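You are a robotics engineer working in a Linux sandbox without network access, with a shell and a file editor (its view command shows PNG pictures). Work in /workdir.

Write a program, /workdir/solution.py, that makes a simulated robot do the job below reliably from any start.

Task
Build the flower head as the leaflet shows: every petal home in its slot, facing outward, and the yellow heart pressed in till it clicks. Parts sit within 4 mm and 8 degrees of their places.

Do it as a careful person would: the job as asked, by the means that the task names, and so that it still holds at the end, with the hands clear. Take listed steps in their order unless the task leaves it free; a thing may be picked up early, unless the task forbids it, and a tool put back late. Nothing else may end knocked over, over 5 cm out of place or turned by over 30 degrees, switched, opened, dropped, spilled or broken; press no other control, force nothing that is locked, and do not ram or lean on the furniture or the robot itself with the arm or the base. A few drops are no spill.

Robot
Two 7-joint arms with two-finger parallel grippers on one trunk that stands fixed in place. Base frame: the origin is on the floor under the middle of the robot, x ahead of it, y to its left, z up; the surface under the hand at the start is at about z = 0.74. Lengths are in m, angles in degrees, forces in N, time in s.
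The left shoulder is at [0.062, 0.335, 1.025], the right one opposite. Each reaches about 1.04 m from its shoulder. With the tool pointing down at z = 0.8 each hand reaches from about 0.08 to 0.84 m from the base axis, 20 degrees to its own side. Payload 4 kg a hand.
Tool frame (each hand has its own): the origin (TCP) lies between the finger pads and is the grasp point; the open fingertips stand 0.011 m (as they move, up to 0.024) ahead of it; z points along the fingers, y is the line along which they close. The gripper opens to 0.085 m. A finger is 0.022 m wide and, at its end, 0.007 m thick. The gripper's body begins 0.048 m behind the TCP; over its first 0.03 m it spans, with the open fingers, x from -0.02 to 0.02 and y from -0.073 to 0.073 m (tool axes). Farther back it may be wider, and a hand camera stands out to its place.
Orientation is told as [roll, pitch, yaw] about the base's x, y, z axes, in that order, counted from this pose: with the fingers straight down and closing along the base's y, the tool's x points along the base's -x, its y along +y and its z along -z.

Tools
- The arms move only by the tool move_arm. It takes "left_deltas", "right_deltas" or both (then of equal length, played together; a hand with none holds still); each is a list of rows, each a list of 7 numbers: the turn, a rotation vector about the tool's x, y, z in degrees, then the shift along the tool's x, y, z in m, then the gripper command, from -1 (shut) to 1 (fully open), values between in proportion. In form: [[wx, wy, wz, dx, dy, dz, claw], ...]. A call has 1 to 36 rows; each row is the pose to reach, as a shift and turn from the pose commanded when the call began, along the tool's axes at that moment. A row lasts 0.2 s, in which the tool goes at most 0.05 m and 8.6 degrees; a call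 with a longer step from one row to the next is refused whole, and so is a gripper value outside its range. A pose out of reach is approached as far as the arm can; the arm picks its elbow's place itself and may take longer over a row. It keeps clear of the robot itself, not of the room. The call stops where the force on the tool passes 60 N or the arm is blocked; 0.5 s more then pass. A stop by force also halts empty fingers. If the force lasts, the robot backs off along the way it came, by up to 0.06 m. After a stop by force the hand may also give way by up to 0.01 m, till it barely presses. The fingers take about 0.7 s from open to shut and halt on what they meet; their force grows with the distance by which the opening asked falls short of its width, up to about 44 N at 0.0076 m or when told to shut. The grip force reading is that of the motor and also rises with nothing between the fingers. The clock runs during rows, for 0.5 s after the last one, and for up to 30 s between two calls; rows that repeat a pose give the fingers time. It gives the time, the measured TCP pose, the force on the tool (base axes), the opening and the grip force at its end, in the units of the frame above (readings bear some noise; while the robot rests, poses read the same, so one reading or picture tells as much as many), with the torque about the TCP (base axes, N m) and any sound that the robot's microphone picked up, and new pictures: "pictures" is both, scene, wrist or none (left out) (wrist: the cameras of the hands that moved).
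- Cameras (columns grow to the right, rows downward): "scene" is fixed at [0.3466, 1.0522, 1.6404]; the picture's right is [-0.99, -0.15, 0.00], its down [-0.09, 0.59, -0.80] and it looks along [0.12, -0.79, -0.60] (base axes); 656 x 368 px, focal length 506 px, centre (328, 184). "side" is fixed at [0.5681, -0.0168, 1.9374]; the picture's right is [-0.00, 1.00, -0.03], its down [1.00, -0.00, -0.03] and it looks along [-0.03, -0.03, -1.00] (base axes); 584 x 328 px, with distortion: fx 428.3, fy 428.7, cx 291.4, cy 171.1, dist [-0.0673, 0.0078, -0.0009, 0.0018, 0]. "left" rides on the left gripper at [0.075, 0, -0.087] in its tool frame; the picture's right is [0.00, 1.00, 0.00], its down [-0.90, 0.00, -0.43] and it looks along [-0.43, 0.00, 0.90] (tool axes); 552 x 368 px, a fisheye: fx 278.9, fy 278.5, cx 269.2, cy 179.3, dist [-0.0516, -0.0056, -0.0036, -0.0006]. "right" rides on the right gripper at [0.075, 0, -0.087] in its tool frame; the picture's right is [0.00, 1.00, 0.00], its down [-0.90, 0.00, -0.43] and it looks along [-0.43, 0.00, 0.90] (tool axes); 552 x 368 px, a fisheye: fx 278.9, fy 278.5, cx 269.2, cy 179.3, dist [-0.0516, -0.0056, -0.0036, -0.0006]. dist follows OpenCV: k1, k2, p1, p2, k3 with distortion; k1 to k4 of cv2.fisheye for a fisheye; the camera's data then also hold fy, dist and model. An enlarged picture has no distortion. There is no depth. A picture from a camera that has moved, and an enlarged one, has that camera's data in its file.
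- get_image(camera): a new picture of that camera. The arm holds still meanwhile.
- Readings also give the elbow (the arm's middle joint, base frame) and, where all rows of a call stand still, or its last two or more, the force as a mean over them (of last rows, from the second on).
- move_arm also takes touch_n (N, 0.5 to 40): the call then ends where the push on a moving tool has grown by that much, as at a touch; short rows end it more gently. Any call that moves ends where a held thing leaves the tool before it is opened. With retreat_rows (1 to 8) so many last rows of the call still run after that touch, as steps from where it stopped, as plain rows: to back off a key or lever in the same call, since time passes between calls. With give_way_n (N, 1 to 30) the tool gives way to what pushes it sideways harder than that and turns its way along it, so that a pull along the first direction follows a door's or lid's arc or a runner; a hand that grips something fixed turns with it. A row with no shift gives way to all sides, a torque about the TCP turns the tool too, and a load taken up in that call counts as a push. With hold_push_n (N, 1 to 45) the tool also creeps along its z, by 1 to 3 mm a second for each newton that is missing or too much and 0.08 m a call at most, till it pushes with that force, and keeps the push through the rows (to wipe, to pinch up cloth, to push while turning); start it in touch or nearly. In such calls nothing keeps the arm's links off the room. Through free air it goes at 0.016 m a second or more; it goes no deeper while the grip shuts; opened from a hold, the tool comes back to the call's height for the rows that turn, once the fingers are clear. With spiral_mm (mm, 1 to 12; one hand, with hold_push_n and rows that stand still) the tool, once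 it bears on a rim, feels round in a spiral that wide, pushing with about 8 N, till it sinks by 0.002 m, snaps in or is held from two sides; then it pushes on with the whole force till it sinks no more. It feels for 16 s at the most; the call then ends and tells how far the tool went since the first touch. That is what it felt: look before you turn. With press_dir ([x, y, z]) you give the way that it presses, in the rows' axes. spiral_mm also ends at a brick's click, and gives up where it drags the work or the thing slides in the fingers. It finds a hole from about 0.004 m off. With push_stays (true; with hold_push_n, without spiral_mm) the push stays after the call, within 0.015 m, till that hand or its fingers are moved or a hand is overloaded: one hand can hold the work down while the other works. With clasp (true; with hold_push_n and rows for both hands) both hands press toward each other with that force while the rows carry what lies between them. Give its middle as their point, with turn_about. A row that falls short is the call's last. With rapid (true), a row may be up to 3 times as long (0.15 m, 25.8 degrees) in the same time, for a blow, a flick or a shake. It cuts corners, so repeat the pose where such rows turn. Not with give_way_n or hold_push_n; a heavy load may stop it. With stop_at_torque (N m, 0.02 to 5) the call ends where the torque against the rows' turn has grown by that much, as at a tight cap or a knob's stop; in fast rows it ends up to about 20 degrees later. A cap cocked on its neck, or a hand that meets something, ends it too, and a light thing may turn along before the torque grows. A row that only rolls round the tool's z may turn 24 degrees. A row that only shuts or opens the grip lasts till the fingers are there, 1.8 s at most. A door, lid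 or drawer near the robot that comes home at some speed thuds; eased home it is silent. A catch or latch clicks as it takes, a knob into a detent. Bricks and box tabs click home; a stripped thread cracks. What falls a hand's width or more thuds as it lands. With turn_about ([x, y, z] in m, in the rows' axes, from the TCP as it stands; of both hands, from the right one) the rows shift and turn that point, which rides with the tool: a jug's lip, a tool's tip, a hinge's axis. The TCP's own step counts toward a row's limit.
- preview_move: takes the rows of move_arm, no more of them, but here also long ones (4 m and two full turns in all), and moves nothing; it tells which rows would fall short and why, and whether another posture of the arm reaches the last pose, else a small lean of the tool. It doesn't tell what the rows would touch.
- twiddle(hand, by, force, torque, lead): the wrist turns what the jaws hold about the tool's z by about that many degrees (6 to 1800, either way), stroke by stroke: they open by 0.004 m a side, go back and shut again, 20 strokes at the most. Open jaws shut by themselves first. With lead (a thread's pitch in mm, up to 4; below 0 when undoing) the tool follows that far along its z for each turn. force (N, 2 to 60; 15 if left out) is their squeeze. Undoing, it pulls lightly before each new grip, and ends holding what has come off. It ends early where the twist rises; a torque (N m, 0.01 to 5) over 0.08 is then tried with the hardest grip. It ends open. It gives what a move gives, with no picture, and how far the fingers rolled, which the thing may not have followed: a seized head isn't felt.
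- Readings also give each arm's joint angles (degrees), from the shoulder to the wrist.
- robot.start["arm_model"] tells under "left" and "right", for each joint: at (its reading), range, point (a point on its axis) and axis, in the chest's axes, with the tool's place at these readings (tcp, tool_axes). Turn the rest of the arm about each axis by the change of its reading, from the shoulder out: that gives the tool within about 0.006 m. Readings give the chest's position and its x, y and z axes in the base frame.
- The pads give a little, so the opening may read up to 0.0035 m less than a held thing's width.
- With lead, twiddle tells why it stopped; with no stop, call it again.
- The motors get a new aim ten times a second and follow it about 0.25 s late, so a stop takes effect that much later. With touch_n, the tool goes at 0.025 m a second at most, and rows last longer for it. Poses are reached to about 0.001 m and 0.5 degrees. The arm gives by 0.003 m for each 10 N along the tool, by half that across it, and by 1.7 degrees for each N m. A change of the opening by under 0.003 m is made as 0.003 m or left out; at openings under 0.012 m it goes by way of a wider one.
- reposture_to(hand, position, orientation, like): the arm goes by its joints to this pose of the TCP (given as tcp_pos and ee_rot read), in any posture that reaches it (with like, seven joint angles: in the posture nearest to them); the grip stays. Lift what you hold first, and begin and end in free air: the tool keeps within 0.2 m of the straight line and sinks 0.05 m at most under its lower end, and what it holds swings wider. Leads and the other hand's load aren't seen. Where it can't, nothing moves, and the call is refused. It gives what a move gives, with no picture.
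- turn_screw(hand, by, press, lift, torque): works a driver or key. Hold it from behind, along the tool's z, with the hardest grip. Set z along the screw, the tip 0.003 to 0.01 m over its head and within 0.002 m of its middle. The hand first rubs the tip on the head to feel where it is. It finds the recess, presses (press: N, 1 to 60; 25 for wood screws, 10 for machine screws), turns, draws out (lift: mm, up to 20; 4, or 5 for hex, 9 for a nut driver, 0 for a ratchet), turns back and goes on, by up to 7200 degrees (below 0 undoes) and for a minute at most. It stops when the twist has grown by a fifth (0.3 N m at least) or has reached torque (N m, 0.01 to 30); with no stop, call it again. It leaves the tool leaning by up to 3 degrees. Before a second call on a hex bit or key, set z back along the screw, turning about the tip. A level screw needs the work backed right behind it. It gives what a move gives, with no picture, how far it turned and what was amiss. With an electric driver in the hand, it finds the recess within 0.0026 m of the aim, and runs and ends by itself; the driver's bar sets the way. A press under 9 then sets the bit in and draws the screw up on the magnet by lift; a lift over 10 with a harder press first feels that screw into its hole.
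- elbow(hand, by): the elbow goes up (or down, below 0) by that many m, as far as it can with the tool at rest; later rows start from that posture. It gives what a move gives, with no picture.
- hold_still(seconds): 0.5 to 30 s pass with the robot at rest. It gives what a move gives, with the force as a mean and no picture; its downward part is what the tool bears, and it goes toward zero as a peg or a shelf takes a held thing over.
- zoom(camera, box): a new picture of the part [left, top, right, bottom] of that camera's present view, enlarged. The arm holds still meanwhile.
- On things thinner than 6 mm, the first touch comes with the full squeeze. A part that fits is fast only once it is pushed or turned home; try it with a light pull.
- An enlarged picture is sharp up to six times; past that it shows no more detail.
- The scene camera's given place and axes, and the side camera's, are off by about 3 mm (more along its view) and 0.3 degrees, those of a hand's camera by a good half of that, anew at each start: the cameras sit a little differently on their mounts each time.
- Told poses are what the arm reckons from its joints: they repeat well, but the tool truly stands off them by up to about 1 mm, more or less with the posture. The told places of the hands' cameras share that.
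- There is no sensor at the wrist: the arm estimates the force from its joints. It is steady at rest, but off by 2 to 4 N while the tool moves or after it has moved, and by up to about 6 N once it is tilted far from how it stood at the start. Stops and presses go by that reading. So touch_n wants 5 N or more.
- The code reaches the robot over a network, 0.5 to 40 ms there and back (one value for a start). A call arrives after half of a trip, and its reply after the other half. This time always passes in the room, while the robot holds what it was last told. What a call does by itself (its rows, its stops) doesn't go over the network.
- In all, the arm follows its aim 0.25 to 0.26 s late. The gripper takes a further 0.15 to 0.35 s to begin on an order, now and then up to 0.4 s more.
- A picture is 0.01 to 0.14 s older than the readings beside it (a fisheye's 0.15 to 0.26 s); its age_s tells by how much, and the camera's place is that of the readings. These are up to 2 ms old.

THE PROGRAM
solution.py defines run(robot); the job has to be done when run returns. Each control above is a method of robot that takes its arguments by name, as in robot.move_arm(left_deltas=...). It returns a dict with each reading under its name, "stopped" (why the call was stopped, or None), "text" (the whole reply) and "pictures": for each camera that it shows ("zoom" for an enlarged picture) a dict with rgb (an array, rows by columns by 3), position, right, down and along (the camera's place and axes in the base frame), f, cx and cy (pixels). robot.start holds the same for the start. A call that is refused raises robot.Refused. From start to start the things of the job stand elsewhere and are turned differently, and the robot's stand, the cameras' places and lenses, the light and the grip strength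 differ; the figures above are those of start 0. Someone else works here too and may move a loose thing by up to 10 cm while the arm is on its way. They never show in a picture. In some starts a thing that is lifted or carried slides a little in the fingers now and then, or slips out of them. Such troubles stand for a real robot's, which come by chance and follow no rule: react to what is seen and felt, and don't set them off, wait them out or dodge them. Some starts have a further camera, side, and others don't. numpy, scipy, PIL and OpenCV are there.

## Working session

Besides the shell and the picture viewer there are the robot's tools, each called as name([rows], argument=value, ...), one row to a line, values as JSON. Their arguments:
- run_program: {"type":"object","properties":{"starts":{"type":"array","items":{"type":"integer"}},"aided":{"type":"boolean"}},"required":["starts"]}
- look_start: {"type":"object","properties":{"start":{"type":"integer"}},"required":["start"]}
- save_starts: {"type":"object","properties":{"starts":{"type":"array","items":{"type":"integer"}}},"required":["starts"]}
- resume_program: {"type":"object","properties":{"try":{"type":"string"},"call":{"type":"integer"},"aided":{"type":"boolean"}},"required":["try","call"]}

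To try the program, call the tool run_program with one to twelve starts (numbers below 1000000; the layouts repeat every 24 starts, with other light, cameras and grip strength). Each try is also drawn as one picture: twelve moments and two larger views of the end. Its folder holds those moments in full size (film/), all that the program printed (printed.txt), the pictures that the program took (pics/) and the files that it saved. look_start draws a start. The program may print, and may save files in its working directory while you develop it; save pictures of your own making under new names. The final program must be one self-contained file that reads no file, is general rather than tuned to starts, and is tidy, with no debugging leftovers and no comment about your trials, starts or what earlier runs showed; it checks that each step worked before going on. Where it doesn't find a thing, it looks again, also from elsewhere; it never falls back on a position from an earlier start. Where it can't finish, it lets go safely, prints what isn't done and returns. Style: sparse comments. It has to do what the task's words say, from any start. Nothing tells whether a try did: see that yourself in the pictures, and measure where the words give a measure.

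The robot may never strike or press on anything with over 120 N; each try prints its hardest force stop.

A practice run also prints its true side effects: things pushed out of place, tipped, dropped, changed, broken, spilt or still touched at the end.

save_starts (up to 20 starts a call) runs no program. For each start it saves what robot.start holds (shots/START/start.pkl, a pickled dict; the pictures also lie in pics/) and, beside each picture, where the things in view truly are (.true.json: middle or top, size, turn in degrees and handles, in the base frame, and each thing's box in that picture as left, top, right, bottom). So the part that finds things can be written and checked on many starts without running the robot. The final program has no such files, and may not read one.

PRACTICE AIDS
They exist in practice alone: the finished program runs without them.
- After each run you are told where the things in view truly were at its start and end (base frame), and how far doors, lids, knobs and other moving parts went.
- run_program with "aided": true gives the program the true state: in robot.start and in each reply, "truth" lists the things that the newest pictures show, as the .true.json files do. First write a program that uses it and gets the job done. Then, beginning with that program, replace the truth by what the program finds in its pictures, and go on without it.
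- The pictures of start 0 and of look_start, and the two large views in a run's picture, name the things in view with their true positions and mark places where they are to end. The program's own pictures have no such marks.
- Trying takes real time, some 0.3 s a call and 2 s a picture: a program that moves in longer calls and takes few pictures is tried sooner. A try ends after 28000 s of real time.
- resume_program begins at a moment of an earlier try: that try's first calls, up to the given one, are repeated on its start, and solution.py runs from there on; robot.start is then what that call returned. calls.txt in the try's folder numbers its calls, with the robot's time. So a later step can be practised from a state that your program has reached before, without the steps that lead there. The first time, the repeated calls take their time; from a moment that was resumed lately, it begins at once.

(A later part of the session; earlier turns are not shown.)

```bash
cd /workdir; cat src/a_shapes.py
```

```text
"""Builds the flower head: large, medium and small petals into the hub, then the heart."""
from collections import Counter
from contextlib import suppress
from copy import copy
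from dataclasses import dataclass, replace
from functools import cache, cached_property
from itertools import product

import cv2
import numpy as np
from numpy.linalg import inv, norm
from scipy.ndimage import distance_transform_edt, gaussian_filter1d, uniform_filter
from scipy.spatial import cKDTree
from scipy.spatial.transform import Rotation

MM = 0.001
UP = np.array([0.0, 0.0, 1.0])
TABLE_Z, BOARD_Z = 0.74, 0.749
HUB, LARGE, MEDIUM, SMALL, HEART = -1, 0, 1, 2, 3
NAMES = ("large petal", "medium petal", "small petal", "heart")

# Per kind of part: number of seats, their radius, height over the hub's foot and first bearing.
RINGS = ((7, 0.058, 0.0755, 0), (6, 0.041, 0.0815, 30), (5, 0.024, 0.0875, 0), (1, 0, 0.0875, 0))

# A petal's origin is its shoulder; z runs up the block, x toward the blade. In tenths of a mm.
BLADE_OUTLINES = (
    """69,-38,82 105,-55,108 138,-93,136 168,-134,161 193,-176,185 216,-220,209 238,-263,231
    259,-307,254 280,-350,276 304,-378,297 344,-395,320 385,-413,340 426,-431,353 467,-449,358
    493,-432,355 521,-416,354 551,-400,353 579,-382,353 606,-364,353 625,-347,353 643,-329,353
    661,-294,352 677,-258,347 700,-240,344 722,-222,341 741,-201,335 754,-184,330 766,-150,320
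    763,-124,313 762,-105,310 767,-76,307 792,-41,310 797,-21,313 802,-2,317 793,34,323
    780,53,326 768,71,328 763,108,330 768,145,328 756,181,325 729,213,323 705,233,322
    680,254,323 664,290,331 646,325,344 628,344,351 609,362,357 583,379,362 557,396,367
    529,412,368 500,428,370 471,447,372 437,433,365 403,418,353 371,404,337 339,391,319
    308,378,299 283,346,277 255,293,248 229,239,219 201,186,191 171,136,163 140,93,136
    106,54,108 69,36,81""",
    """44,-33,124 81,-53,167 102,-84,201 120,-117,232 138,-155,263 154,-194,295 169,-234,327
    183,-274,358 199,-312,390 230,-332,424 268,-351,459 309,-373,491 351,-395,513 394,-373,519
    437,-351,529 482,-323,539 498,-308,543 515,-293,547 533,-262,549 549,-229,547 582,-204,552
    600,-186,551 619,-164,549 630,-133,540 627,-101,530 632,-68,527 642,-53,531 653,-37,537
    660,-19,541 664,-1,546 656,32,550 633,64,548 628,97,549 632,130,550 626,147,547 619,164,543
    594,193,535 572,210,530 550,228,524 535,260,530 518,290,539 501,306,543 484,322,545
    455,340,545 429,356,544 393,374,537 354,394,531 311,372,501 270,351,467 232,332,429
    202,312,394 183,267,355 166,220,317 148,174,279 128,128,242 105,87,204 83,53,169 58,35,133""",
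    """65,-50,164 80,-75,201 92,-104,236 102,-135,273 110,-169,313 116,-204,355 122,-238,397
    139,-253,436 161,-267,480 184,-283,520 211,-301,557 257,-278,581 302,-254,609 334,-227,629
    349,-204,635 363,-178,638 393,-155,653 415,-129,658 424,-106,653 425,-59,638 444,-28,658
    450,-3,669 444,23,670 428,48,662 424,72,661 426,99,663 417,124,654 395,149,636 365,173,615
    341,218,623 326,233,623 310,247,621 277,266,609 246,281,593 216,298,576 189,281,535
    165,265,490 143,251,445 125,237,403 120,207,364 114,176,326 107,144,288 97,113,250 84,80,209
    67,50,167""",
)
BLADE_RIBS = ("30,0,60 210,0,162 397,0,245 593,0,300 800,0,315",
              "30,0,110 173,0,250 324,0,368 486,0,469 662,0,545",
              "30,0,90 117,0,232 216,0,387 326,0,533 448,0,668")
LYING_PITCH, SEATED_PITCH = (31, 47, 64, 80.6), (2.2, 2.2, 3.2, 0)


# ---------------------------------------------------------------- geometry

def shift(x=0.0, y=0.0, z=0.0):
    pose = np.eye(4)
    pose[:3, 3] = x, y, z
    return pose


def turn(axes, *degrees):
    pose = np.eye(4)
    pose[:3, :3] = Rotation.from_euler(axes, [degrees], degrees=True).as_matrix()[0]
    return pose


def apply(pose, points):
    return np.asarray(points) @ pose[:3, :3].T + pose[:3, 3]


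def moved(pose, offset, twist=(0, 0, 0)):
    """The pose shifted, and turned about its own origin, along the base's axes."""
    out = pose.copy()
    out[:3, 3] += offset
    out[:3, :3] = Rotation.from_rotvec(twist).as_matrix() @ pose[:3, :3]
    return out


def difference(start, end):
    """Shift and rotation vector from one pose to another, along the base's axes."""
    twist = Rotation.from_matrix(end[:3, :3] @ start[:3, :3].T).as_rotvec()
    return np.r_[end[:3, 3] - start[:3, 3], twist]


def apart(a, b):
    delta = difference(a, b)
    return norm(delta[:3]), np.degrees(norm(delta[3:]))


def unit(vectors):
    return vectors / np.maximum(norm(vectors, axis=-1, keepdims=True), 1e-12)


def grid(*axes):
    return np.stack(np.meshgrid(*axes, indexing="ij"), -1)


def thin(points, cell):
    keys = np.round(points / cell).astype(np.int64) @ [1, 1 << 16, 1 << 32]
    return points[np.unique(keys, return_index=True)[1]]


def skin(mesh, spacing):
    """Points spread over a surface that is given as rows of vertices."""
    for axis in (0, 1):
        mesh = np.moveaxis(mesh, axis, 0)
        strips = [np.linspace(a, b, int(norm(b - a, axis=1).max() / spacing) + 2)
                  for a, b in zip(mesh, mesh[1:])]
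        mesh = np.moveaxis(np.concatenate(strips), 0, axis)
    return thin(mesh.reshape(-1, 3), spacing)


def circle(radius, z, count=24):
    angle = np.arange(count) * 2 * np.pi / count
    return np.c_[radius * np.cos(angle), radius * np.sin(angle), np.full(count, z)]


def rectangle(half_x, half_y, z):
    return np.array([[1, 1, 1], [-1, 1, 1], [-1, -1, 1], [1, -1, 1]]) * [half_x, half_y, z]


def seat(kind, index):
    count, radius, height, bearing = RINGS[kind]
    return turn("z", bearing + 360 * index / count) @ shift(radius, 0, height)


class Shape:
    """Convex cells for drawing, edges for fitting and a point cloud for clearance checks."""

    def __init__(self, kind, spacing=2.5 * MM):
        self.kind, self.spacing = kind, spacing
        self.cells = []
        self.edges = np.zeros((0, 5, 3))  # two ends, two face normals, the way into the body
        self.edge_colours = np.zeros(0, str)
        self.cloud = np.zeros((0, 3))

    def add_edges(self, colour, *columns):
        rows = np.stack(np.broadcast_arrays(*columns), -2).reshape(-1, 5, 3)
        self.edges = np.concatenate([self.edges, rows])
        self.edge_colours = np.r_[self.edge_colours, [colour] * len(rows)]

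    def add_solid(self, rings, colour, sharp=True):
        rings = np.array(rings) * MM
        ahead = np.roll(rings, -1, 1)
        self.cells.append((colour, rings.reshape(-1, 3)))
        closed = np.concatenate([rings[:1] * [0, 0, 1], rings, rings[-1:] * [0, 0, 1]])
        closed = np.concatenate([closed, closed[:, :1]], 1)
        self.cloud = np.r_[self.cloud, skin(closed, self.spacing)]
        if sharp:
            sides = unit(np.cross(ahead[:-1] - rings[:-1], rings[1:] - rings[:-1]))
            cap = np.broadcast_to(UP, rings[:1].shape)
            below, above = np.concatenate([-cap, sides]), np.concatenate([sides, cap])
            behind = np.roll(sides, 1, 1)
            self.add_edges(colour, rings, ahead, below, above, -below - above)
            self.add_edges(colour, rings[:-1], rings[1:], sides, behind, -sides - behind)

    def add_opening(self, place, outline):
        outline = apply(place, outline * MM)
        ahead = np.roll(outline, -1, 0)
        self.add_edges("green", outline, ahead, UP, -UP, np.cross(ahead - outline, UP))


def table_of(text):
    return np.array([row.split(",") for row in text.split()], float) * 0.1 * MM


def petal_shape(kind):
    shape = Shape(kind)
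    half = 7 - kind
    shape.add_solid([rectangle(3.1, 6.4, 0), rectangle(3.1, 6.4, 19.9)], "petal")
    shape.add_solid([rectangle(1.3, half - 1.3, -16), rectangle(2.5, half, -13),
                     rectangle(2.5, half, 0)], "petal")
    outline, rib = table_of(BLADE_OUTLINES[kind]), table_of(BLADE_RIBS[kind])
    outline = np.r_[[rib[0] - [0, 3 * MM, 0]], outline, [rib[0] + [0, 3 * MM, 0]]]
    axis = unit(rib[-1] - rib[0])
    spine = np.stack([np.interp(outline @ axis, rib @ axis, column) for column in rib.T], 1)
    halfway = spine + (outline - spine) * [0.33, 0.5, 0.33]
    mesh = np.stack([spine, halfway, outline])
    for row, i in product(range(2), range(len(outline) - 1)):
        shape.cells.append(("petal", mesh[row:row + 2, i:i + 2].reshape(4, 3)))
    rim, inward = outline[1:-1], (halfway - outline)[1:-1]
    shape.add_edges("petal", rim[:-1], rim[1:], UP, -UP, inward[:-1] + inward[1:])
    blade = skin(mesh, shape.spacing)
    shape.cloud = np.r_[shape.cloud, blade]
    shape.middle = blade.mean(0)
    root = rib[0] + (rib[1] - rib[0]) * 1.5 * MM / (rib[1, 0] - rib[0, 0]) + [0, 6.4 * MM, 0]
    flare = outline[outline[:, 1] > 0][-8 + kind // 2]
    ends = np.array([flare, [*flare[:2], rib[1, 2]]])
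    neck = skin(np.array([[root, root + 2 * MM * UP], ends[::-1]]), MM)
    shape.neck = np.r_[neck, neck * [1, -1, 1]]  # a wedge that would slide out of the pads
    inside = thin(shape.cloud[shape.cloud[:, 2] > 0], 9 * MM)
    around = rim + 5 * MM * unit(rim - shape.middle)
    shape.probes = [("petal", inside, 1.0), ("petal", thin(around[4:-4], 6 * MM), -0.7)]
    return shape


def heart_shape():
    """The origin is the shoulder between pin and neck; z runs toward the head."""
    shape = Shape(HEART)
    shape.add_solid([circle(4.2, -13.8), circle(4.9, -11.8), circle(4.9, 0)], "green")
    shape.add_solid([circle(7.9, 0), circle(7.9, 22)], "green")
    stem = thin(shape.cloud, 6 * MM)
    shape.add_solid([circle(18, 22), circle(19.3, 34)], "yellow")
    shape.add_solid([circle(19.3, 33), circle(20.5, 42), circle(21, 51)], "yellow", sharp=False)
    shape.middle = np.array([0, 0, 35 * MM])
    head = np.concatenate([circle(12, z, 8) for z in (25, 35, 45)]) * MM
    shape.probes = [("yellow", head, 0.6), ("green", stem * [0.5, 0.5, 1], 0.4)]
    return shape


def hub_shape():
    shape = Shape(HUB, 4 * MM)
    for radius, low, high in ((67, 0, 75.5), (49, 75.5, 81.5), (32, 81.5, 87.5)):
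        shape.add_solid([circle(radius, low), circle(radius, high)], "green", sharp=False)
    for kind in (LARGE, MEDIUM, SMALL):
        for index in range(RINGS[kind][0]):
            shape.add_opening(seat(kind, index), rectangle(3.8, 8.3 - kind, 0))
    shape.add_opening(seat(HEART, 0), circle(6.15, 0, 12))
    shape.middle = np.array([0, 0, RINGS[MEDIUM][2]])
    return shape


SHAPES = [petal_shape(LARGE), petal_shape(MEDIUM), petal_shape(SMALL), heart_shape(), hub_shape()]


@dataclass(eq=False)
class Thing:
    kind: int
    pose: np.ndarray
    sunk: bool = False  # its tang or pin is hidden in a slot
    held: bool = False
    cleared: bool = False  # it lies where the flower won't shut it in

    @property
    def shape(self):
        return SHAPES[self.kind]

    @property
    def middle(self):
        return apply(self.pose, self.shape.middle)

    @property
    def cloud(self):
        return apply(self.pose, self.shape.cloud)


@cache
def gripper_boxes(opening):
    """Centres, half sizes and axes of boxes round the gripper, in the tool frame."""
    pad = opening / MM / 2
    lean = np.arcsin((pad - 5.7) / 57.5)
    joint = np.array([pad + 7.5, 57.5 * np.cos(lean) - 77.5])
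    tip, crank = joint[1] + 44.5, np.radians(40.1) - lean
    knuckle = np.array([30.6 + 31.5 * np.cos(crank) + 3.7 * np.sin(crank),
                        -83.5 + 31.5 * np.sin(crank) - 3.7 * np.cos(crank)])
    bars = [((pad + 3.75, tip), (pad + 3.75, tip - 38), 3.75, 11),
            ((pad + 7, tip - 19), (pad + 7, joint[1] - 6), 6.5, 8),
            (joint + [0, 5], (13.2, -77.5), 6, 19.5), (joint + [0, -1], joint + [23, -7], 7, 13.5),
            (joint + [18, -2], knuckle, 6, 13.5), (knuckle + [5, 0], (30.6, -83.5), 7, 13)]
    boxes = []
    for (a, b, thick, wide), side in product(bars, (1, -1)):
        a, b = np.multiply(a, [side, 1]), np.multiply(b, [side, 1])
        y, z = unit(b - a)
        boxes.append((np.r_[0, (a + b) / 2], (wide, thick, norm(b - a) / 2),
                      [[1, 0, 0], [0, z, y], [0, -y, z]]))
    level = np.eye(3)
    boxes += [((0, 0, -80), (30, 42, 15), level), ((0, 0, -120), (38, 38, 25), level),
              ((81.4, 0, -100.5), (16, 16, 15), turn("y", -25.4)[:3, :3]),
              ((55, 0, -112), (20, 8, 5), level), ((-45, 0, -102), (12, 16, 14), level),
              ((12, 0, -160), (58, 46, 15), level), ((0, 0, -250), (46, 46, 105), level)]
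    centres, halves, axes = (np.array(column, float) for column in zip(*boxes))
    return centres * MM, halves * MM, axes


@cache
def box_points(opening, steps):
    centres, halves, axes = gripper_boxes(opening)
    lattice = grid(*[np.linspace(-1, 1, steps)] * 3).reshape(-1, 3)
    return centres[:, None] + (lattice * halves[:, None]) @ axes.transpose(0, 2, 1)
```

```bash
cd /workdir; cat src/c_world.py
```

```text
# ---------------------------------------------------------------- finding things

BOARD_HALF = np.array([0.1825, 0.4425])
STAND_HEIGHT = 0.0165
STANDS = np.array([  # on the board, from its middle (mm): petals' stands, then the heart's
    *product((-112, 1, 114), (324, 418)), (114, 230), *product((26, 126), (-179, -268, -357)),
    *product((-61,), (-191, -271, -351)), (-136, -231), (-136, -311), (-100, 204)]) * MM
STAND_KINDS = np.repeat((LARGE, MEDIUM, SMALL, HEART), [ring[0] for ring in RINGS]).tolist()
LEAFLET_HALF_WIDTH, LEAFLET_LENGTH, LEAFLET_LEAN = 0.21, 0.308, 30
LEAFLET_DRAWINGS = (("green", 152, 210, 32), ("petal", 50, 205, 36), ("petal", -50, 205, 38),
                    ("petal", -151, 205, 38), ("petal", 151, 68, 35), ("petal", 26, 85, 48),
                    ("petal", -126, 72, 47))
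AREA_X, AREA_Y = (0.17, 1.0), (-0.7, 0.7)


def agreement(views, images, points, least=1):
    """The mean of the images at these points, over the views that see them."""
    total, count = np.zeros((2, *points.shape[:-1]), np.float32)
    for view, image in zip(views, images):
        pixels = view.project(points)
        seen = sample(view.clear, pixels)
        total += seen * sample(image, pixels)
        count += seen
    return total / np.maximum(count, least)


def climb(score, start, steps, rounds=4):
    """Grid search round the best so far, with ever finer steps."""
    best = np.array(start, float)
    pattern = grid(*[np.arange(-2, 3)] * len(best)).reshape(-1, len(best))
    for n in range(rounds):
        options = best + pattern * steps / 2 ** n
        scores = score(options)
        best = options[scores.argmax()]
    return best, scores.max()


def placed(options, points):
    """The points, for each option of x, y and bearing in degrees."""
    angle = np.radians(options[:, 2:])
    x, y, z = points.T
    return np.stack([options[:, :1] + x * np.cos(angle) - y * np.sin(angle),
                     options[:, 1:2] + x * np.sin(angle) + y * np.cos(angle), z + 0 * angle], -1)


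def probe_score(views, probes, options):
    return sum(weight * agreement(views, [v.masks[colour] for v in views],
                                  placed(options, points)).mean(1)
               for colour, points, weight in probes)


def find_board(views):
    plane = grid(np.arange(*AREA_X, 0.005), np.arange(*AREA_Y, 0.005), [BOARD_Z])[:, :, 0]
    wood = agreement(views, [v.masks["wood"] - 0.5 * v.masks["grey"] for v in views], plane)
    share = uniform_filter(wood, tuple((BOARD_HALF / 0.0025).astype(int)), mode="constant")
    if share.max() < 0.3:
        return None
    probes = []
    for margin, weight in ((-6, 1), (-2, 1), (2, -1), (6, -1)):
        corners = rectangle(*(BOARD_HALF + margin * MM), BOARD_Z)
        probes.append(("wood", np.linspace(corners, np.roll(corners, 1, 0), 30).reshape(-1, 3),
                       weight))
    start = [*plane.reshape(-1, 3)[share.argmax(), :2], 0]
    (x, y, bearing), _ = climb(lambda o: probe_score(views, probes, o), start, (0.005, 0.005, 2))
    return shift(x, y, BOARD_Z) @ turn("z", bearing)


def find_leaflet(views, board):
    """The frame of the sheet behind the board: y along its lower edge, z up its face."""
    sheet = shift(z=TABLE_Z) @ turn("y", LEAFLET_LEAN)
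    probes, blank = [], []
    for colour, y, z, radius in LEAFLET_DRAWINGS:
        ring = [(circle(r, 0, 8)[:, ::-1] + [0, y, z]) * MM for r in (radius - 9, radius + 16)]
        probes.append((colour, apply(sheet, ring[0]), 1 / 7))
        blank.append(apply(sheet, ring[1]))
    probes.append(("grey", np.concatenate(blank), 1))
    options = grid(board[0, 3] + np.arange(0.17, 0.35, 0.015),
                   board[1, 3] + np.arange(-0.24, 0.25, 0.02), np.arange(-24, 25, 6)).reshape(-1, 3)
    starts = options[np.argsort(-probe_score(views, probes, options))[:3]]
    (x, y, bearing), score = max((climb(lambda o: probe_score(views, probes, o), start,
                                        (0.008, 0.008, 3), 3) for start in starts),
                                 key=lambda found: found[1])
    return shift(x, y) @ turn("z", bearing) @ sheet if score > 1.1 else None


def resting(kind, attitude):
    """The part in that attitude with its lowest point at height 0 and its middle at x = y = 0."""
    shape = SHAPES[kind]
    x, y, _ = apply(attitude, shape.middle)
    return shift(-x, -y, -apply(attitude, shape.cloud)[:, 2].min()) @ attitude


def attitudes(kind, unusual):
    lying = LYING_PITCH[kind]
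    if kind == HEART:
        return [turn("y", pitch) for pitch in ((30, 55, 105, 135, 180) if unusual else (0, lying))]
    if not unusual:
        return [turn("y", pitch) for pitch in (2.5, lying - 15, lying, lying + 20)]
    return [turn("XY", roll, pitch) for roll in (-70, -35, 0, 35, 70)
            for pitch in range(0, 360, 30 if abs(roll) < 50 else 60)]


def best_views(views, point, things=()):
    """The views that see the point: first near and steep ones, with no thing in the way."""
    def rank(view):
        covered = sample(view.cover(things), view.project(point))
        return norm(view.eye - point) / unit(view.eye - point)[2] ** 2 * (1 + 3 * covered)

    return sorted((view for view in views if view.sees(point)), key=rank)[:7]


def paleness(thing, views):
    ratios = []
    for view in views:
        area = cv2.erode(view.draw(thing), np.ones((3, 3))) & view.clear & view.masks["petal"]
        red, green, blue = view.picture["rgb"][area > 0].T.astype(float)
        ratios.append((green + blue) / (2 * red + 1))
    ratios = np.concatenate(ratios)
    return np.median(ratios) if len(ratios) else 0.0


class World:
    """What is known of the table: fixed things, the hub, seated parts and loose parts."""

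    def __init__(self):
        self.board = self.leaflet = self.hub = None
        self.seated, self.loose = {}, []
        self.attempts = Counter()  # for each seat and each place on the board
        room = grid(*(np.arange(*span, 0.02) for span in ((0.2, 1), (-0.8, 0.8), (0.86, 1.01))))
        self.clutter = room[room[..., 2] < 0.87 + (room[..., 0] - 0.62).clip(0)]

    @property
    def things(self):
        return [self.hub, *self.seated.values(), *self.loose] if self.hub else []

    def others(self, thing):
        return [other for other in self.things if other is not thing]

    def seat_pose(self, kind, index):
        return self.hub.pose @ seat(kind, index)

    def seated_part(self, kind, index):
        return Thing(kind, self.seat_pose(kind, index) @ turn("y", SEATED_PITCH[kind]), sunk=True)

    def free_seats(self, kind):
        return [index for index in range(RINGS[kind][0]) if (kind, index) not in self.seated]

    def missing(self):
        counts = Counter(thing.kind for thing in self.things)
        return [kind for kind, ring in enumerate(RINGS) if counts[kind] < ring[0]]

    def off_board(self, points):
        """How far the points lie beyond the board's edge; negative on the board."""
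        return (np.abs(apply(inv(self.board), points)[..., :2]) - BOARD_HALF).max(-1)

    def floor(self, points):
        return np.where(self.off_board(points) < 2 * MM, BOARD_Z, TABLE_Z)

    def stand_places(self):
        return apply(self.board, np.c_[STANDS, np.full(len(STANDS), STAND_HEIGHT)])

    def fixed_cloud(self):
        if self.board is None:
            return self.clutter
        stand = skin(np.array([rectangle(half, half * 0.66, z)[[0, 1, 2, 3, 0]] for half, z in (
            (0.016, 0), (0.016, STAND_HEIGHT), (0, STAND_HEIGHT))]), 3 * MM)
        ring = skin(np.array([circle(radius, z) for radius, z in (
            (0.0145, 0), (0.0145, STAND_HEIGHT), (0, STAND_HEIGHT))]), 3 * MM)
        pieces = [(ring if n == len(STANDS) else stand) + [x, y, 0]
                  for n, (x, y) in enumerate(STANDS, 1)]
        corners = rectangle(*BOARD_HALF, 0)
        pieces.append(np.linspace(corners, np.roll(corners, 1, 0), 200).reshape(-1, 3))
        pieces = [apply(self.board, np.concatenate(pieces)), self.clutter]
        if self.leaflet is not None:
            half = LEAFLET_HALF_WIDTH + 0.012
            face = grid([-0.008], np.arange(-half, half + MM, 0.012),
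                        np.linspace(0.01, LEAFLET_LENGTH + 0.012, 28)).reshape(-1, 3)
            face = apply(self.leaflet, face)
            sides = [face[rows] * [1, 1, share] + UP * TABLE_Z * (1 - share)
                     for rows in (slice(28), slice(-28, None)) for share in np.arange(0, 1, 0.06)]
            pieces += [face, *sides]
        return np.concatenate(pieces)

    def hide_leaflet(self, views):
        if self.leaflet is None:
            return
        face = grid([0], np.linspace(-1, 1, 9) * (LEAFLET_HALF_WIDTH - 0.01),
                    np.linspace(0.015, LEAFLET_LENGTH, 7))[0]
        for view in views:
            mask, points = np.zeros(view.size, np.uint8), apply(self.leaflet, face)
            ahead = (points - view.eye) @ view.camera[:3, 2] > 0.02
            pixels = view.project(points)
            for i, j in product(range(8), range(6)):
                if ahead[i:i + 2, j:j + 2].all():
                    fill(mask, pixels[i:i + 2, j:j + 2].reshape(4, 2))
            view.clear &= 1 - mask

    def place_hub(self, pose):
        for thing in self.seated.values():
            thing.pose = pose @ inv(self.hub.pose) @ thing.pose
        self.hub.pose = pose

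    def match_hub(self, views, others, leeway, reaches, **options):
        """The hub's pose by its slots and by the petals that were seated last, and its merit."""
        hub, seated = replace(self.hub), list(self.seated.values())
        riders = [thing for thing in seated if thing.kind < HEART][-7:]
        match = fit(hub, views, [*seated, *others], leeway, reaches, riders=riders, **options)
        return hub.pose, match

    def fit_hub(self, views, others=(), mount=None):
        """Refines the hub's pose; False, with nothing changed, where it isn't there."""
        pose, match = self.match_hub(views, others, (5, 5, 0.3, 0.1, 0.1, 2), (5, 3, 2, 1, 1),
                                     mount=mount)
        if match.support > 0.55:
            self.place_hub(pose)
        return match.support > 0.55

    def find_hub(self, views):
        top = RINGS[SMALL][2] + BOARD_Z
        plane = grid(np.arange(*AREA_X, 0.003), np.arange(*AREA_Y, 0.003), [top])[:, :, 0]
        green = agreement(views, [v.masks["green"] for v in views], plane, min(2, len(views)))
        green = cv2.GaussianBlur(green, (0, 0), 4 if self.seated else 12)
        probes = []
        for kind in (LARGE, MEDIUM, SMALL, HEART):
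            free = [seat(kind, index) for index in self.free_seats(kind)]
            if free:
                rims = [apply(pose, circle(9.5 * MM, BOARD_Z, 4) @ turn("z", 45)[:3, :3])
                        for pose in free]
                slots = [apply(pose, [[0, y * MM, BOARD_Z] for y in (-4, 0, 4)]) for pose in free]
                probes += [("green", np.concatenate(slots), -1), ("green", np.concatenate(rims), 1),
                           ("petal", np.concatenate(slots), -1)]
        for (kind, index), thing in self.seated.items():
            probes += [(colour, apply(seat(kind, index), points[::3]) + UP * BOARD_Z, weight / 3)
                       for colour, points, weight in thing.shape.probes]
        probes = [(colour, np.concatenate([p for c, p, w in probes if (c, w) == (colour, weight)]),
                   weight * sum((c, w) == (colour, weight) for c, _, w in probes))
                  for colour, weight in dict.fromkeys((c, w) for c, _, w in probes)]
        found = []
        for _ in range(3):
            seed = plane.reshape(-1, 3)[green.argmax()]
            green[norm(plane - seed, axis=2) < 0.03] = 0
            near = [view for view in views if view.sees(seed)]
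            near = sorted(near, key=lambda view: -unit(view.eye - seed)[2])[:3]
            if not near:
                break
            steps = np.arange(-0.012, 0.0121, 0.004)
            options = grid(seed[0] + steps, seed[1] + steps, np.arange(0, 360, 4)).reshape(-1, 3)
            for start in options[np.argsort(-probe_score(near, probes, options))[:3]]:
                found.append(climb(lambda o: probe_score(near, probes, o), start,
                                   (0.002, 0.002, 2), 2))
        before = self.hub
        for (x, y, bearing), _ in sorted(found, key=lambda entry: -entry[1])[:3]:
            self.hub = self.hub or Thing(HUB, np.eye(4))
            was = self.hub.pose
            self.place_hub(shift(x, y, BOARD_Z) @ turn("z", bearing))
            if self.fit_hub(best_views(views, self.hub.middle)):
                return True
            self.place_hub(was)
        self.hub = before
        return False

    def evidence(self, views, colour, known):
        """1 where the colour shows unexplained, 0.5 where a known thing may hide it."""
        images = []
        for view in views:
            hidden = grow(view.cover([t for t in known if t.kind != HUB]), 1)
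            shown = view.masks[colour].astype(np.float32)
            shown[(view.draw(self.hub) > 0) & (shown == 0)] = 0.3
            images.append(np.where(hidden, np.float32(0.5), shown))
        return images

    def guesses(self, views, seed, kinds, known, unusual):
        """The likeliest poses of a part whose middle lies near the seed."""
        step = np.array([3, 3, 4]) * MM
        base = float(self.floor(seed))
        levels = [base] if seed[2] < BOARD_Z + 0.075 else np.arange(-0.045, 0, 0.012) + seed[2]
        low = np.r_[seed[:2] - 36 * step[:2], levels[0] - 2 * step[2]]
        space = low + grid(np.arange(73), np.arange(73), np.arange(40)) * step
        strides = np.array([73 * 40, 40, 1])
        colours = {colour for kind in kinds for colour, _, _ in SHAPES[kind].probes}
        fields = {colour: agreement(views, self.evidence(views, colour, known), space).ravel()
                  for colour in colours}
        nudges = grid(np.arange(-6, 7, 2), np.arange(-6, 7, 2), [0]).reshape(-1, 3)
        bearings = np.c_[np.tile(seed[:2], (24, 1)), np.arange(24) * 15]
        found = []
        for kind, level in product(kinds, levels):
            for attitude in attitudes(kind, unusual):
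                pose = shift(z=level) @ resting(kind, attitude)
                scores = 0
                for colour, points, weight in SHAPES[kind].probes:
                    cells = np.rint((placed(bearings, apply(pose, points)) - low) / step) @ strides
                    cells = cells.astype(int)[:, None] + (nudges @ strides)[:, None]
                    scores = scores + weight * fields[colour].take(cells, mode="clip").mean(2)
                best = scores.max(1)
                peaks = np.flatnonzero((best >= np.roll(best, 1)) & (best >= np.roll(best, -1)))
                for n in peaks[np.argsort(-best[peaks])[:2]]:
                    x, y = seed[:2] + (nudges[scores[n].argmax()] * step)[:2]
                    found.append((best[n], Thing(kind, shift(x, y) @ turn("z", 15 * n) @ pose)))
        return [thing for _, thing in sorted(found, key=lambda entry: -entry[0])]

    def in_slot(self, thing):
        slots = [self.seat_pose(thing.kind, index)[:3, 3] for index in self.free_seats(thing.kind)]
        gap = norm(np.array([*self.stand_places(), *slots]) - thing.pose[:3, 3], axis=1).min()
        return thing.pose[2, 2] > 0.95 and gap < 0.012

    def fit_part(self, thing, views, others, reaches, leeway=(10, 10, 6, 15, 15, 15)):
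        """Refines a part's pose and tells how well the pictures bear it out, from 0 to 1."""
        thing.sunk = thing.sunk or self.in_slot(thing)
        match = fit(thing, views, others, leeway, reaches)
        if thing.kind == HEART:
            x, y, z = thing.pose[:3, 2]
            thing.pose = shift(*thing.pose[:3, 3]) @ turn(
                "ZY", *np.degrees([np.arctan2(y, x), np.arccos(np.clip(z, -1, 1))]))
        if match.count < 20 or min(thing.pose[2, 3], thing.middle[2] + 0.01) < TABLE_Z - 3 * MM:
            return 0.0
        return match.support * filled(thing, views, others) ** 2

    def identify(self, views, seed, kinds, known):
        near = [t for t in known if norm(t.middle - seed) < 0.25]
        views = best_views(views, seed, near)[:4]
        best, best_score = None, 0.45
        for unusual in (False, True) if views else ():
            for thing in self.guesses(views, seed, kinds, near, unusual)[:8]:
                score = self.fit_part(thing, views, near, (9, 7, 5, 3, 2, 2))
                if score > best_score and thing.kind != HEART:
                    pale = paleness(thing, views)
                    score *= 1 - 0.4 * ((pale > 0.45) != (thing.kind == SMALL))
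                if score > best_score:
                    best, best_score = thing, score
                if best_score > 0.85:
                    return best
            if best_score > 0.7:
                break
        return best

    def find_parts(self, views):
        """Lists the loose parts anew; returns the places of unexplained colour near the board."""
        self.loose, unexplained = [], []
        for kind, place in zip(STAND_KINDS, self.stand_places()):
            pose = moved(self.board @ turn("ZY", -90, 2.5), place - self.board[:3, 3])
            thing = Thing(kind, pose, True)
            near = best_views(views, thing.middle)
            if near and filled(thing, near, self.things) > 0.6 and self.fit_part(
                    thing, near, self.things, (5, 3, 2, 2), (4, 4, 2, 3, 3, 3)) > 0.6:
                self.loose.append(thing)
        step = 0.005
        space = grid(np.arange(*AREA_X, step), np.arange(*AREA_Y, step),
                     np.arange(0.757, 0.93, 0.014))
        from_hub = norm(space[..., :2] - self.hub.pose[:2, 3], axis=-1)
        usable = (space[..., 2] < 0.835) | (from_hub < 0.15)
        pixels = [view.project(space[usable]) for view in views]
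        seen = np.array([sample(view.clear, at) for view, at in zip(views, pixels)])
        for colour, kinds in (("yellow", [HEART]), ("petal", [LARGE, MEDIUM, SMALL])):
            tried = np.zeros(space.shape[:2], bool)
            for _ in range(40):
                images = self.evidence(views, colour, self.things)
                values = np.array([sample(image, at) for image, at in zip(images, pixels)]) * seen
                fresh = (values == 1).sum(0)
                field = np.zeros(usable.shape, np.float32)
                field[usable] = fresh * (fresh >= 2) * (values.sum(0) >= 0.62 * seen.sum(0)) * (
                    ((values == 0) & seen).sum(0) <= 0.2 * seen.sum(0))
                depth = distance_transform_edt(field.max(2) > 0) * ~tried
                if depth.max() * step < 0.011:
                    break
                depth += cv2.GaussianBlur(depth, (0, 0), 2)
                i, j = np.unravel_index(np.argmax(depth * ~tried), depth.shape)
                column = field[max(i - 3, 0):i + 4, max(j - 3, 0):j + 4].sum((0, 1))
                seed = space[i, j, column.argmax()]
                tried |= norm(space[:, :, 0, :2] - seed[:2], axis=2) < 0.02
                thing = self.identify(views, seed, kinds, self.things)
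                if thing:
                    self.loose.append(thing)
                else:
                    unexplained.append((seed, kinds))
        for thing in list(self.loose):
            near = best_views(views, thing.middle)
            if self.fit_part(thing, near, self.others(thing), (3, 2, 2)) < 0.4:
                self.loose.remove(thing)
                unexplained.append((thing.middle, [thing.kind]))
        self.settle_board()
        return sorted(((place, kinds) for place, kinds in unexplained
                       if self.off_board(place) < (0.1 if place[2] < BOARD_Z + 0.04 else 0)),
                      key=lambda entry: max(0, self.off_board(entry[0])))

    def settle_board(self):
        """Standing petals show more exactly than the board's edges where the stands are."""
        feet = np.array([t.pose[:3, 3] for t in self.loose if t.sunk and t.kind != HEART])
        if len(feet) < 4:
            return
        for _ in range(2):
            stands = self.stand_places()
            misses = feet - stands[norm(feet[:, None] - stands, axis=2).argmin(1)]
            arms = np.cross(UP, feet - misses - self.board[:3, 3])
            rows = np.c_[np.tile(np.eye(2), (len(feet), 1)), arms[:, :2].ravel()]
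            x, y, angle = np.linalg.solve(rows.T @ rows + 0.01 * np.eye(3),
                                          rows.T @ misses[:, :2].ravel())
            self.board = moved(self.board, (x, y, 0), angle * UP)

    def find_clutter(self, views):
        space = grid(np.arange(AREA_X[0], 1.1, 0.01), np.arange(-0.85, 0.75, 0.01),
                     np.arange(0.775, 1.04, 0.012))
        images = [grow(view.masks["petal"] | view.masks["green"], 2)
                  & (1 - grow(view.cover(self.things), 5)) for view in views]
        solid = agreement(views, images, space, 3) > 0.85
        solid = np.maximum.accumulate(solid[..., ::-1], 2)[..., ::-1]
        self.clutter = space[solid]
```

```bash
cd /workdir; cat showlog.py devtail.py t28.py diag.py; python3 showlog.py 026_start35 615 640
```

```text
from dev import *
L=load_log(f'runs/{sys.argv[1]}/log.pkl');a,b=int(sys.argv[2]),int(sys.argv[3])
for n,(name,kw,r) in list(enumerate(L))[a:b]:
    h=kw.get('hand') or kw.get('camera') or ('left' if 'left_deltas' in kw else 'right')
    if isinstance(r,str): print(n,name,h,'REFUSED',r[:150]);continue
    if name in('zoom','get_image'): print(n,name,h);continue
    o={k:v for k,v in kw.items() if k in('touch_n','hold_push_n','spiral_mm')}
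    rows=kw.get(h+'_deltas');d=f"{len(rows)}r {np.round(np.array(rows[-1][3:6])*1000,1)} g{(rows[-1][6]+1)*42.5:.0f}" if rows else ''
    ex=r['text'].split('chest axes')[-1].split('\n')[1:]
    print(n,name[:4],h[0],d,o or '',np.round(np.array(r[h+'_tcp_pos'])*1000,1),r[h+'_ee_rot'],'F',r[h+'_ft_force'],'w',r[h+'_grip_width'],(r['stopped'] or '')[:90],ex or '',[ (k,r[k]) for k in r if k not in L[0][2] and 'mean force' not in k and 'allow' not in k] or '')


# ======== development wrapper (not part of the final program)
import pickle, time, traceback, os, sys, types
RESUME = None


def _pack(reply):
    if not isinstance(reply, dict):
        return reply
    out = dict(reply)
    if out.get("pictures"):
        out["pictures"] = {k: {**p, "rgb": cv2.imencode(".png", p["rgb"])[1]} for k, p in out["pictures"].items()}
    return out


class _Recorder:
    def __init__(self, robot):
        self.robot, self.start, self.Refused = robot, robot.start, robot.Refused
        self.file = open("log.pkl", "wb")
        self.n = self.refused = 0
        pickle.dump(("start", {}, _pack(robot.start)), self.file)

    def __getattr__(self, name):
        def call(**kw):
            self.n += 1
            try:
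                reply = getattr(self.robot, name)(**kw)
            except self.Refused as e:
                self.refused += 1
                pickle.dump((name, kw, str(e)), self.file); self.file.flush()
                raise
            pickle.dump((name, kw, _pack(reply)), self.file); self.file.flush()
            return reply
        return call


_core = sys.modules["core"] = types.ModuleType("core")
for _c in (Thing, World, Arm, Grip, Taking):
    _c.__module__ = "core"
    setattr(_core, _c.__name__, _c)
_run, _step, _print = run, Job.step, print
_rec = []


def print(*args):
    _print(f"[{_rec[0].n}]", *args)


def _saving_step(self):
    try:
        return _saving_step2(self)
    except (Setback, Stuck, self.robot.Refused):
        raise
    except Exception:
        _print(traceback.format_exc())
        raise


def _saving_step2(self):
    lenses = [arm.lens for arm in self.arms]
    for arm in self.arms:
        arm.lens = {k: v for k, v in arm.lens.items() if k != "rgb"}
    state = {k: v for k, v in self.__dict__.items() if k != "robot"}
    with open("states.pkl", "ab") as f:
        pickle.dump((self.robot.n, pickle.dumps(state)), f)
    for arm, lens in zip(self.arms, lenses):
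        arm.lens = lens
    return _step(self)


Job.step = _saving_step


def _delta(a, b):
    return (difference(np.eye(4), inv(a) @ b) * np.repeat([1000, 57.3], 3)).round(1)


def _wrap(name, before=None, after=None, cls=Job):
    plain = getattr(cls, name)

    def wrapped(self, *args, **kw):
        note = before and before(self, *args)
        result = plain(self, *args, **kw)
        if after:
            after(self, result, note, *args)
        return result
    setattr(cls, name, wrapped)


_fits = []
_fit, _fit_part = fit, World.fit_part


def fit(*args, **kw):
    _fits[:] = _fits[-3:] + [_fit(*args, **kw)]
    return _fits[-1]


_wrap("fit_part", None, lambda s, r, n, thing, *a: setattr(World, "last", (round(r, 2), thing.pose)), World)
_wrap("survey", None, lambda s, *a: print("found", dict(Counter(t.kind for t in s.world.loose)), [(t.kind, (t.pose[:3, 3] * 1000).round().tolist(), Rotation.from_matrix(t.pose[:3, :3]).as_euler("ZXY", degrees=True).round().tolist()) for t in s.world.loose if not t.sunk]))
_wrap("approach", lambda s, p: print("PICK", p.arm.name, NAMES[p.part.kind], p.part.sunk, p.grip.hold, p.grip.lean, p.grip.skew, round(tilt(p.tool)), p.offset[:3, 3] / MM, round(p.cost, 1), p.direct))
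_wrap("find_hub_again", lambda s, *a: print("hub again"))
_wrap("inspect", lambda s, arm, *a: arm.grip.settled, lambda s, r, was, arm, *a: print("hover", r, round(_fits[-1].support, 2), _fits[-1].count, _delta(inv(was), inv(arm.grip.settled))))
_wrap("look_down", None, lambda s, r, *a: r or print("look_down FAILED"))
_wrap("insert", None, lambda s, r, n, arm, *a: print("in" if r else "NOT IN", difference(s.seat_tool(arm, *a), arm.tool)[:3] / MM))
_wrap("press", None, lambda s, r, n, arm, force: force > PRESS_N and print("press", force, s.clicked))
_wrap("press_from_above", lambda *a: print("FROM ABOVE"))
_wrap("is_home", None, lambda s, r, n, slot, views: (not r or World.last[0] < 0.6 - 0.15 * (slot[0] == HEART) or apart(s.world.seated[slot].pose, World.last[1])[0] > 2 * MM) and print("   home?", r, slot, len(views), World.last[0], _delta(s.world.seated[slot].pose, World.last[1])))
_wrap("lay_down", None, lambda s, *a: print("laid"))


def run(robot):
    np.set_printoptions(precision=1, suppress=True, linewidth=170)
    rec = _Recorder(robot)
    _rec[:] = [rec]
    if os.environ.get("X") or RESUME:
        def init(self, robot):
            with open(f"/workdir/runs/{RESUME[0]}/states.pkl", "rb") as f:
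                while (entry := pickle.load(f))[0] != RESUME[1]:
                    pass
            self.__dict__.update(pickle.loads(entry[1]), robot=robot)
            for arm in self.arms:
                arm.lens["rgb"] = np.zeros((368, 552, 3), np.uint8)
        Job.__init__ = init
    try:
        _run(rec)
    except Exception:
        _print(traceback.format_exc())
    _print("cpu", round(time.process_time()), "calls", rec.n, "refused", rec.refused)
_wrap("follow_up", lambda s, u: print("unexplained", [(p * 1000).round() for p, k in u][:5], "missing", s.world.missing()))
_wrap("look_for", None, lambda s, r, n, arm, guess, kinds: guess.pose[2, 2] == 1 and print("look_for", guess.middle * 1000, r and (r.kind, r.middle * 1000)))
from dev import *
def boxgaps(tool,opening,cloud):
    c,h,a=gripper_boxes(opening);local=apply(inv(tool),cloud);out=[]
    for ci,hi,ai in zip(c,h,a):
        d=(np.abs((local-ci)@ai)-hi).max(1);k=d.argmin();out.append((d[k]*1000,k))
    return out
for run in sys.argv[1:]:
    L=load_log(f'runs/{run}/log.pkl');S=[(n,pickle.loads(d)) for n,d in load_log(f'runs/{run}/states.pkl')]
    for (n0,s0),(n1,s1) in zip(S,S[1:]):
        arm=next((a for a in s0['arms'] if a.held),None)
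        if not arm or arm.held.kind not in eval(os.environ.get('K','[2]')): continue
        h=arm.name
        pr=[n for n in range(n0+1,n1+1) if L[n][1].get('touch_n')==14]
        if not pr: continue
        n=pr[-1];r=L[n][2];tool=toolpose(r,h)
        ws=[];m=n+1
        while len(L[m][1].get(h+'_deltas',[]))==1: ws.append(L[m][2][h+'_grip_width']*1000);m+=1
        asked=(L[n+1][1][h+'_deltas'][0][6]+1)*42.5
        w=s1['world'];a1=next(a for a in s1['arms'] if a.name==h)
        pose=tool@inv(a1.grip.settled)
        others=[t for k,t in w.seated.items() if norm(t.pose[:3,3]-pose[:3,3])>0.008]
        nb=sum(t.kind==arm.held.kind and norm(t.pose[:3,3]-pose[:3,3])<0.035*(1+(2-t.kind)*.3) for t in others)
        cloud=np.concatenate([t.cloud for t in others]+[w.hub.cloud])
        g=boxgaps(tool,0.017,cloud)
        loc=inv(pose)@tool
        print(run[4:],n,'nb',nb,'lean',arm.grip.lean,'tipx,z',(apply(loc,[0,0,FINGERTIP])*1000)[[0,2]].round(1),'w0 %.1f'%(r[h+'_grip_width']*1000),'ask %.1f'%asked,'got',np.round(ws,1),'gaps',np.round([x[0] for x in g[:6]],1),'F',L[n+1][2][h+'_ft_force'],'***' if ws[-1]<asked-1.5 else '')
"""diag.py run a-b,c-d [cols] : replays, prints every fit between these calls and draws them"""
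from dev import *
def restore(J,R,run,a):
    S=[s for s in load_log(f'runs/{run}/states.pkl') if s[0]<=a]
    n,d=S[-1];d=pickle.loads(d);J.__dict__.update(d);R.n=n
    for arm in J.arms: arm.lens={**arm.lens,'rgb':np.zeros((368,552,3),np.uint8)}
def start(run,a,b=None):
    R=Replay(run,stop=b);J=Job(R);restore(J,R,run,a);return R,J
if __name__=='__main__':
    run=sys.argv[1];cols=int(sys.argv[3]) if len(sys.argv)>3 else 3
    ims=[];fit0=core.fit;view0=Rig.view
    def view(self,arm,pic):
        v=view0(self,arm,pic);v.n=R.n;return v
    Rig.view=view
    def fit1(thing,views,others,*args,**kw):
        before=thing.pose.copy();m=fit0(thing,views,others,*args,**kw)
        if R.n>=a and len(views)<=int(os.environ.get('MAXV',3)) and all(getattr(v,'n',0)>=a for v in views):
            print(R.n,'kind',thing.kind,'views',[v.n for v in views],'sup %.2f n %d'%(m.support,m.count),'delta',(difference(np.eye(4),inv(before)@thing.pose)*np.repeat([1000,57.3],3)).round(1))
            for v in views:
                im=overlay(v,[thing]) if not os.environ.get('RAW') else overlay(v,[]);S=Sight(v,thing,others);p,g,o=S.edges(thing,0.001)
                for u,e in zip(v.project(p),o): cv2.circle(im,tuple(map(int,u)),1,(0,255,0) if abs(e)<1.3*(.45+.25e-3*S.scale) else (0,255,255),-1)
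                cv2.putText(im,str(v.n),(4,20),0,.7,(255,255,255),2)
                if thing.kind!=HUB or os.environ.get('HUB'): ims.append(im)
        return m
    core.fit=fit1
    for span in sys.argv[2].split(','):
        a,b=map(int,span.split('-'));R,J=start(run,a,b+1)
        try: J.work()
        except (Diverged,Exception) as e: print('end',e)
    if ims: mont(ims[:int(os.environ.get('N',9))],cols,'v/a.png',float(os.environ.get('SC',1)))
615 move r 6r [ 77.5   0.4 -60.7] g0  [ 372.1 -392.1  888.2] [0.5, 52.1, 60.7] F [-1.8, -0.5, 2.4] w 0.0127   
616 move r 3r [ 88.4   0.5 -69.2] g0  [ 371.6 -392.6 1001.2] [0.4, 52.1, 60.6] F [-1.7, -0.7, 3.6] w 0.0127   
617 reposture_to right REFUSED it found no way there; nothing moved
618 repo r   [ 455.2 -191.   938.2] [14.9, -23.1, -126.3] F [0.2, 0.8, 2.7] w 0.0127   
619 repo r   [ 427.5   67.6 1000.1] [0.2, -9.9, 44.0] F [-0.4, -1.5, -0.8] w 0.0127   
620 move r 2r [ 0.6 -0.   3.4] g0  [427.2  67.4 996.2] [0.2, -9.8, 44.0] F [0.0, -0.4, -0.1] w 0.0127   
621 zoom right
622 zoom left
623 move r 6r [ 20.3   0.2 107.9] g0  [425.6  66.4 887. ] [0.1, -9.7, 43.5] F [-1.4, -1.2, 2.0] w 0.0127   
624 zoom right
625 move r 1r [-0.6 -0.7  2.4] g0  [427.4  67.  884.9] [0.1, -9.7, 43.5] F [-1.1, -0.8, 2.4] w 0.0127   
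626 move r 8r [ 2.3  0.  13.8] g0 {'touch_n': 7} [426.3  66.5 871.4] [0.2, -9.6, 43.5] F [-3.0, -0.3, 3.1] w 0.0127   
627 move r 10r [ 3.2  0.  18.9] g0 {'touch_n': 14} [426.2  66.6 865.9] [0.1, -9.7, 43.5] F [-3.9, -0.3, 2.7] w 0.0127 stopped in row 8 (right hand): the force on the tool changed by as much as was asked; the  ["stopped in row 8 (right hand): the force on the tool changed by as much as was asked; the commanded pose now lies on the row's line, as far along as the tool got"] [('stopped in row 8 (right hand)', "the force on the tool changed by as much as was asked; the commanded pose now lies on the row's line, as far along as the tool got")]
628 move r 1r [-0.  0.  0.] g17  [426.2  66.5 866. ] [-0.2, -9.9, 43.6] F [-3.8, -0.2, 3.0] w 0.0127   
629 move r 1r [-0.  0.  0.] g17  [426.2  66.4 866. ] [-0.2, -9.9, 43.6] F [-3.8, -0.2, 2.8] w 0.0127   
630 move r 1r [-0.  0.  0.] g17  [426.2  66.4 866. ] [-0.2, -9.9, 43.6] F [-3.7, -0.1, 3.1] w 0.0127   
631 move r 8r [-10.1   0.1 -89.1] g17  [422.9  63.1 955.4] [-0.3, -9.5, 43.5] F [-0.9, -0.4, 0.5] w 0.0168   
632 move r 1r [ 0.  0. -0.] g85  [422.9  63.3 955.6] [-0.3, -9.5, 43.5] F [-0.9, -0.4, 0.7] w 0.0853   
633 zoom right
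634 repo l   [ 250.   559.8 1080.5] [0.0, 0.0, -139.9] F [1.8, -1.1, -0.4] w 0.0848   
635 move l 2r [0. 0. 0.] g85  [ 250.1  559.6 1080.3] [0.0, 0.0, -139.9] F [1.9, -1.1, -0.4] w 0.0848   
636 repo r   [ 453.8    8.6 1079.9] [-0.2, -10.0, 90.3] F [-0.8, 0.5, -0.3] w 0.0853   
637 move r 2r [-0.  0.  0.] g85  [ 453.8    8.7 1079.7] [-0.2, -10.0, 90.3] F [-0.9, 0.5, -0.3] w 0.0853   
638 zoom right
639 repo r   [ 373.3   89.2 1080. ] [0.2, -10.0, -0.2] F [-1.0, -0.6, 1.4] w 0.0853   
```

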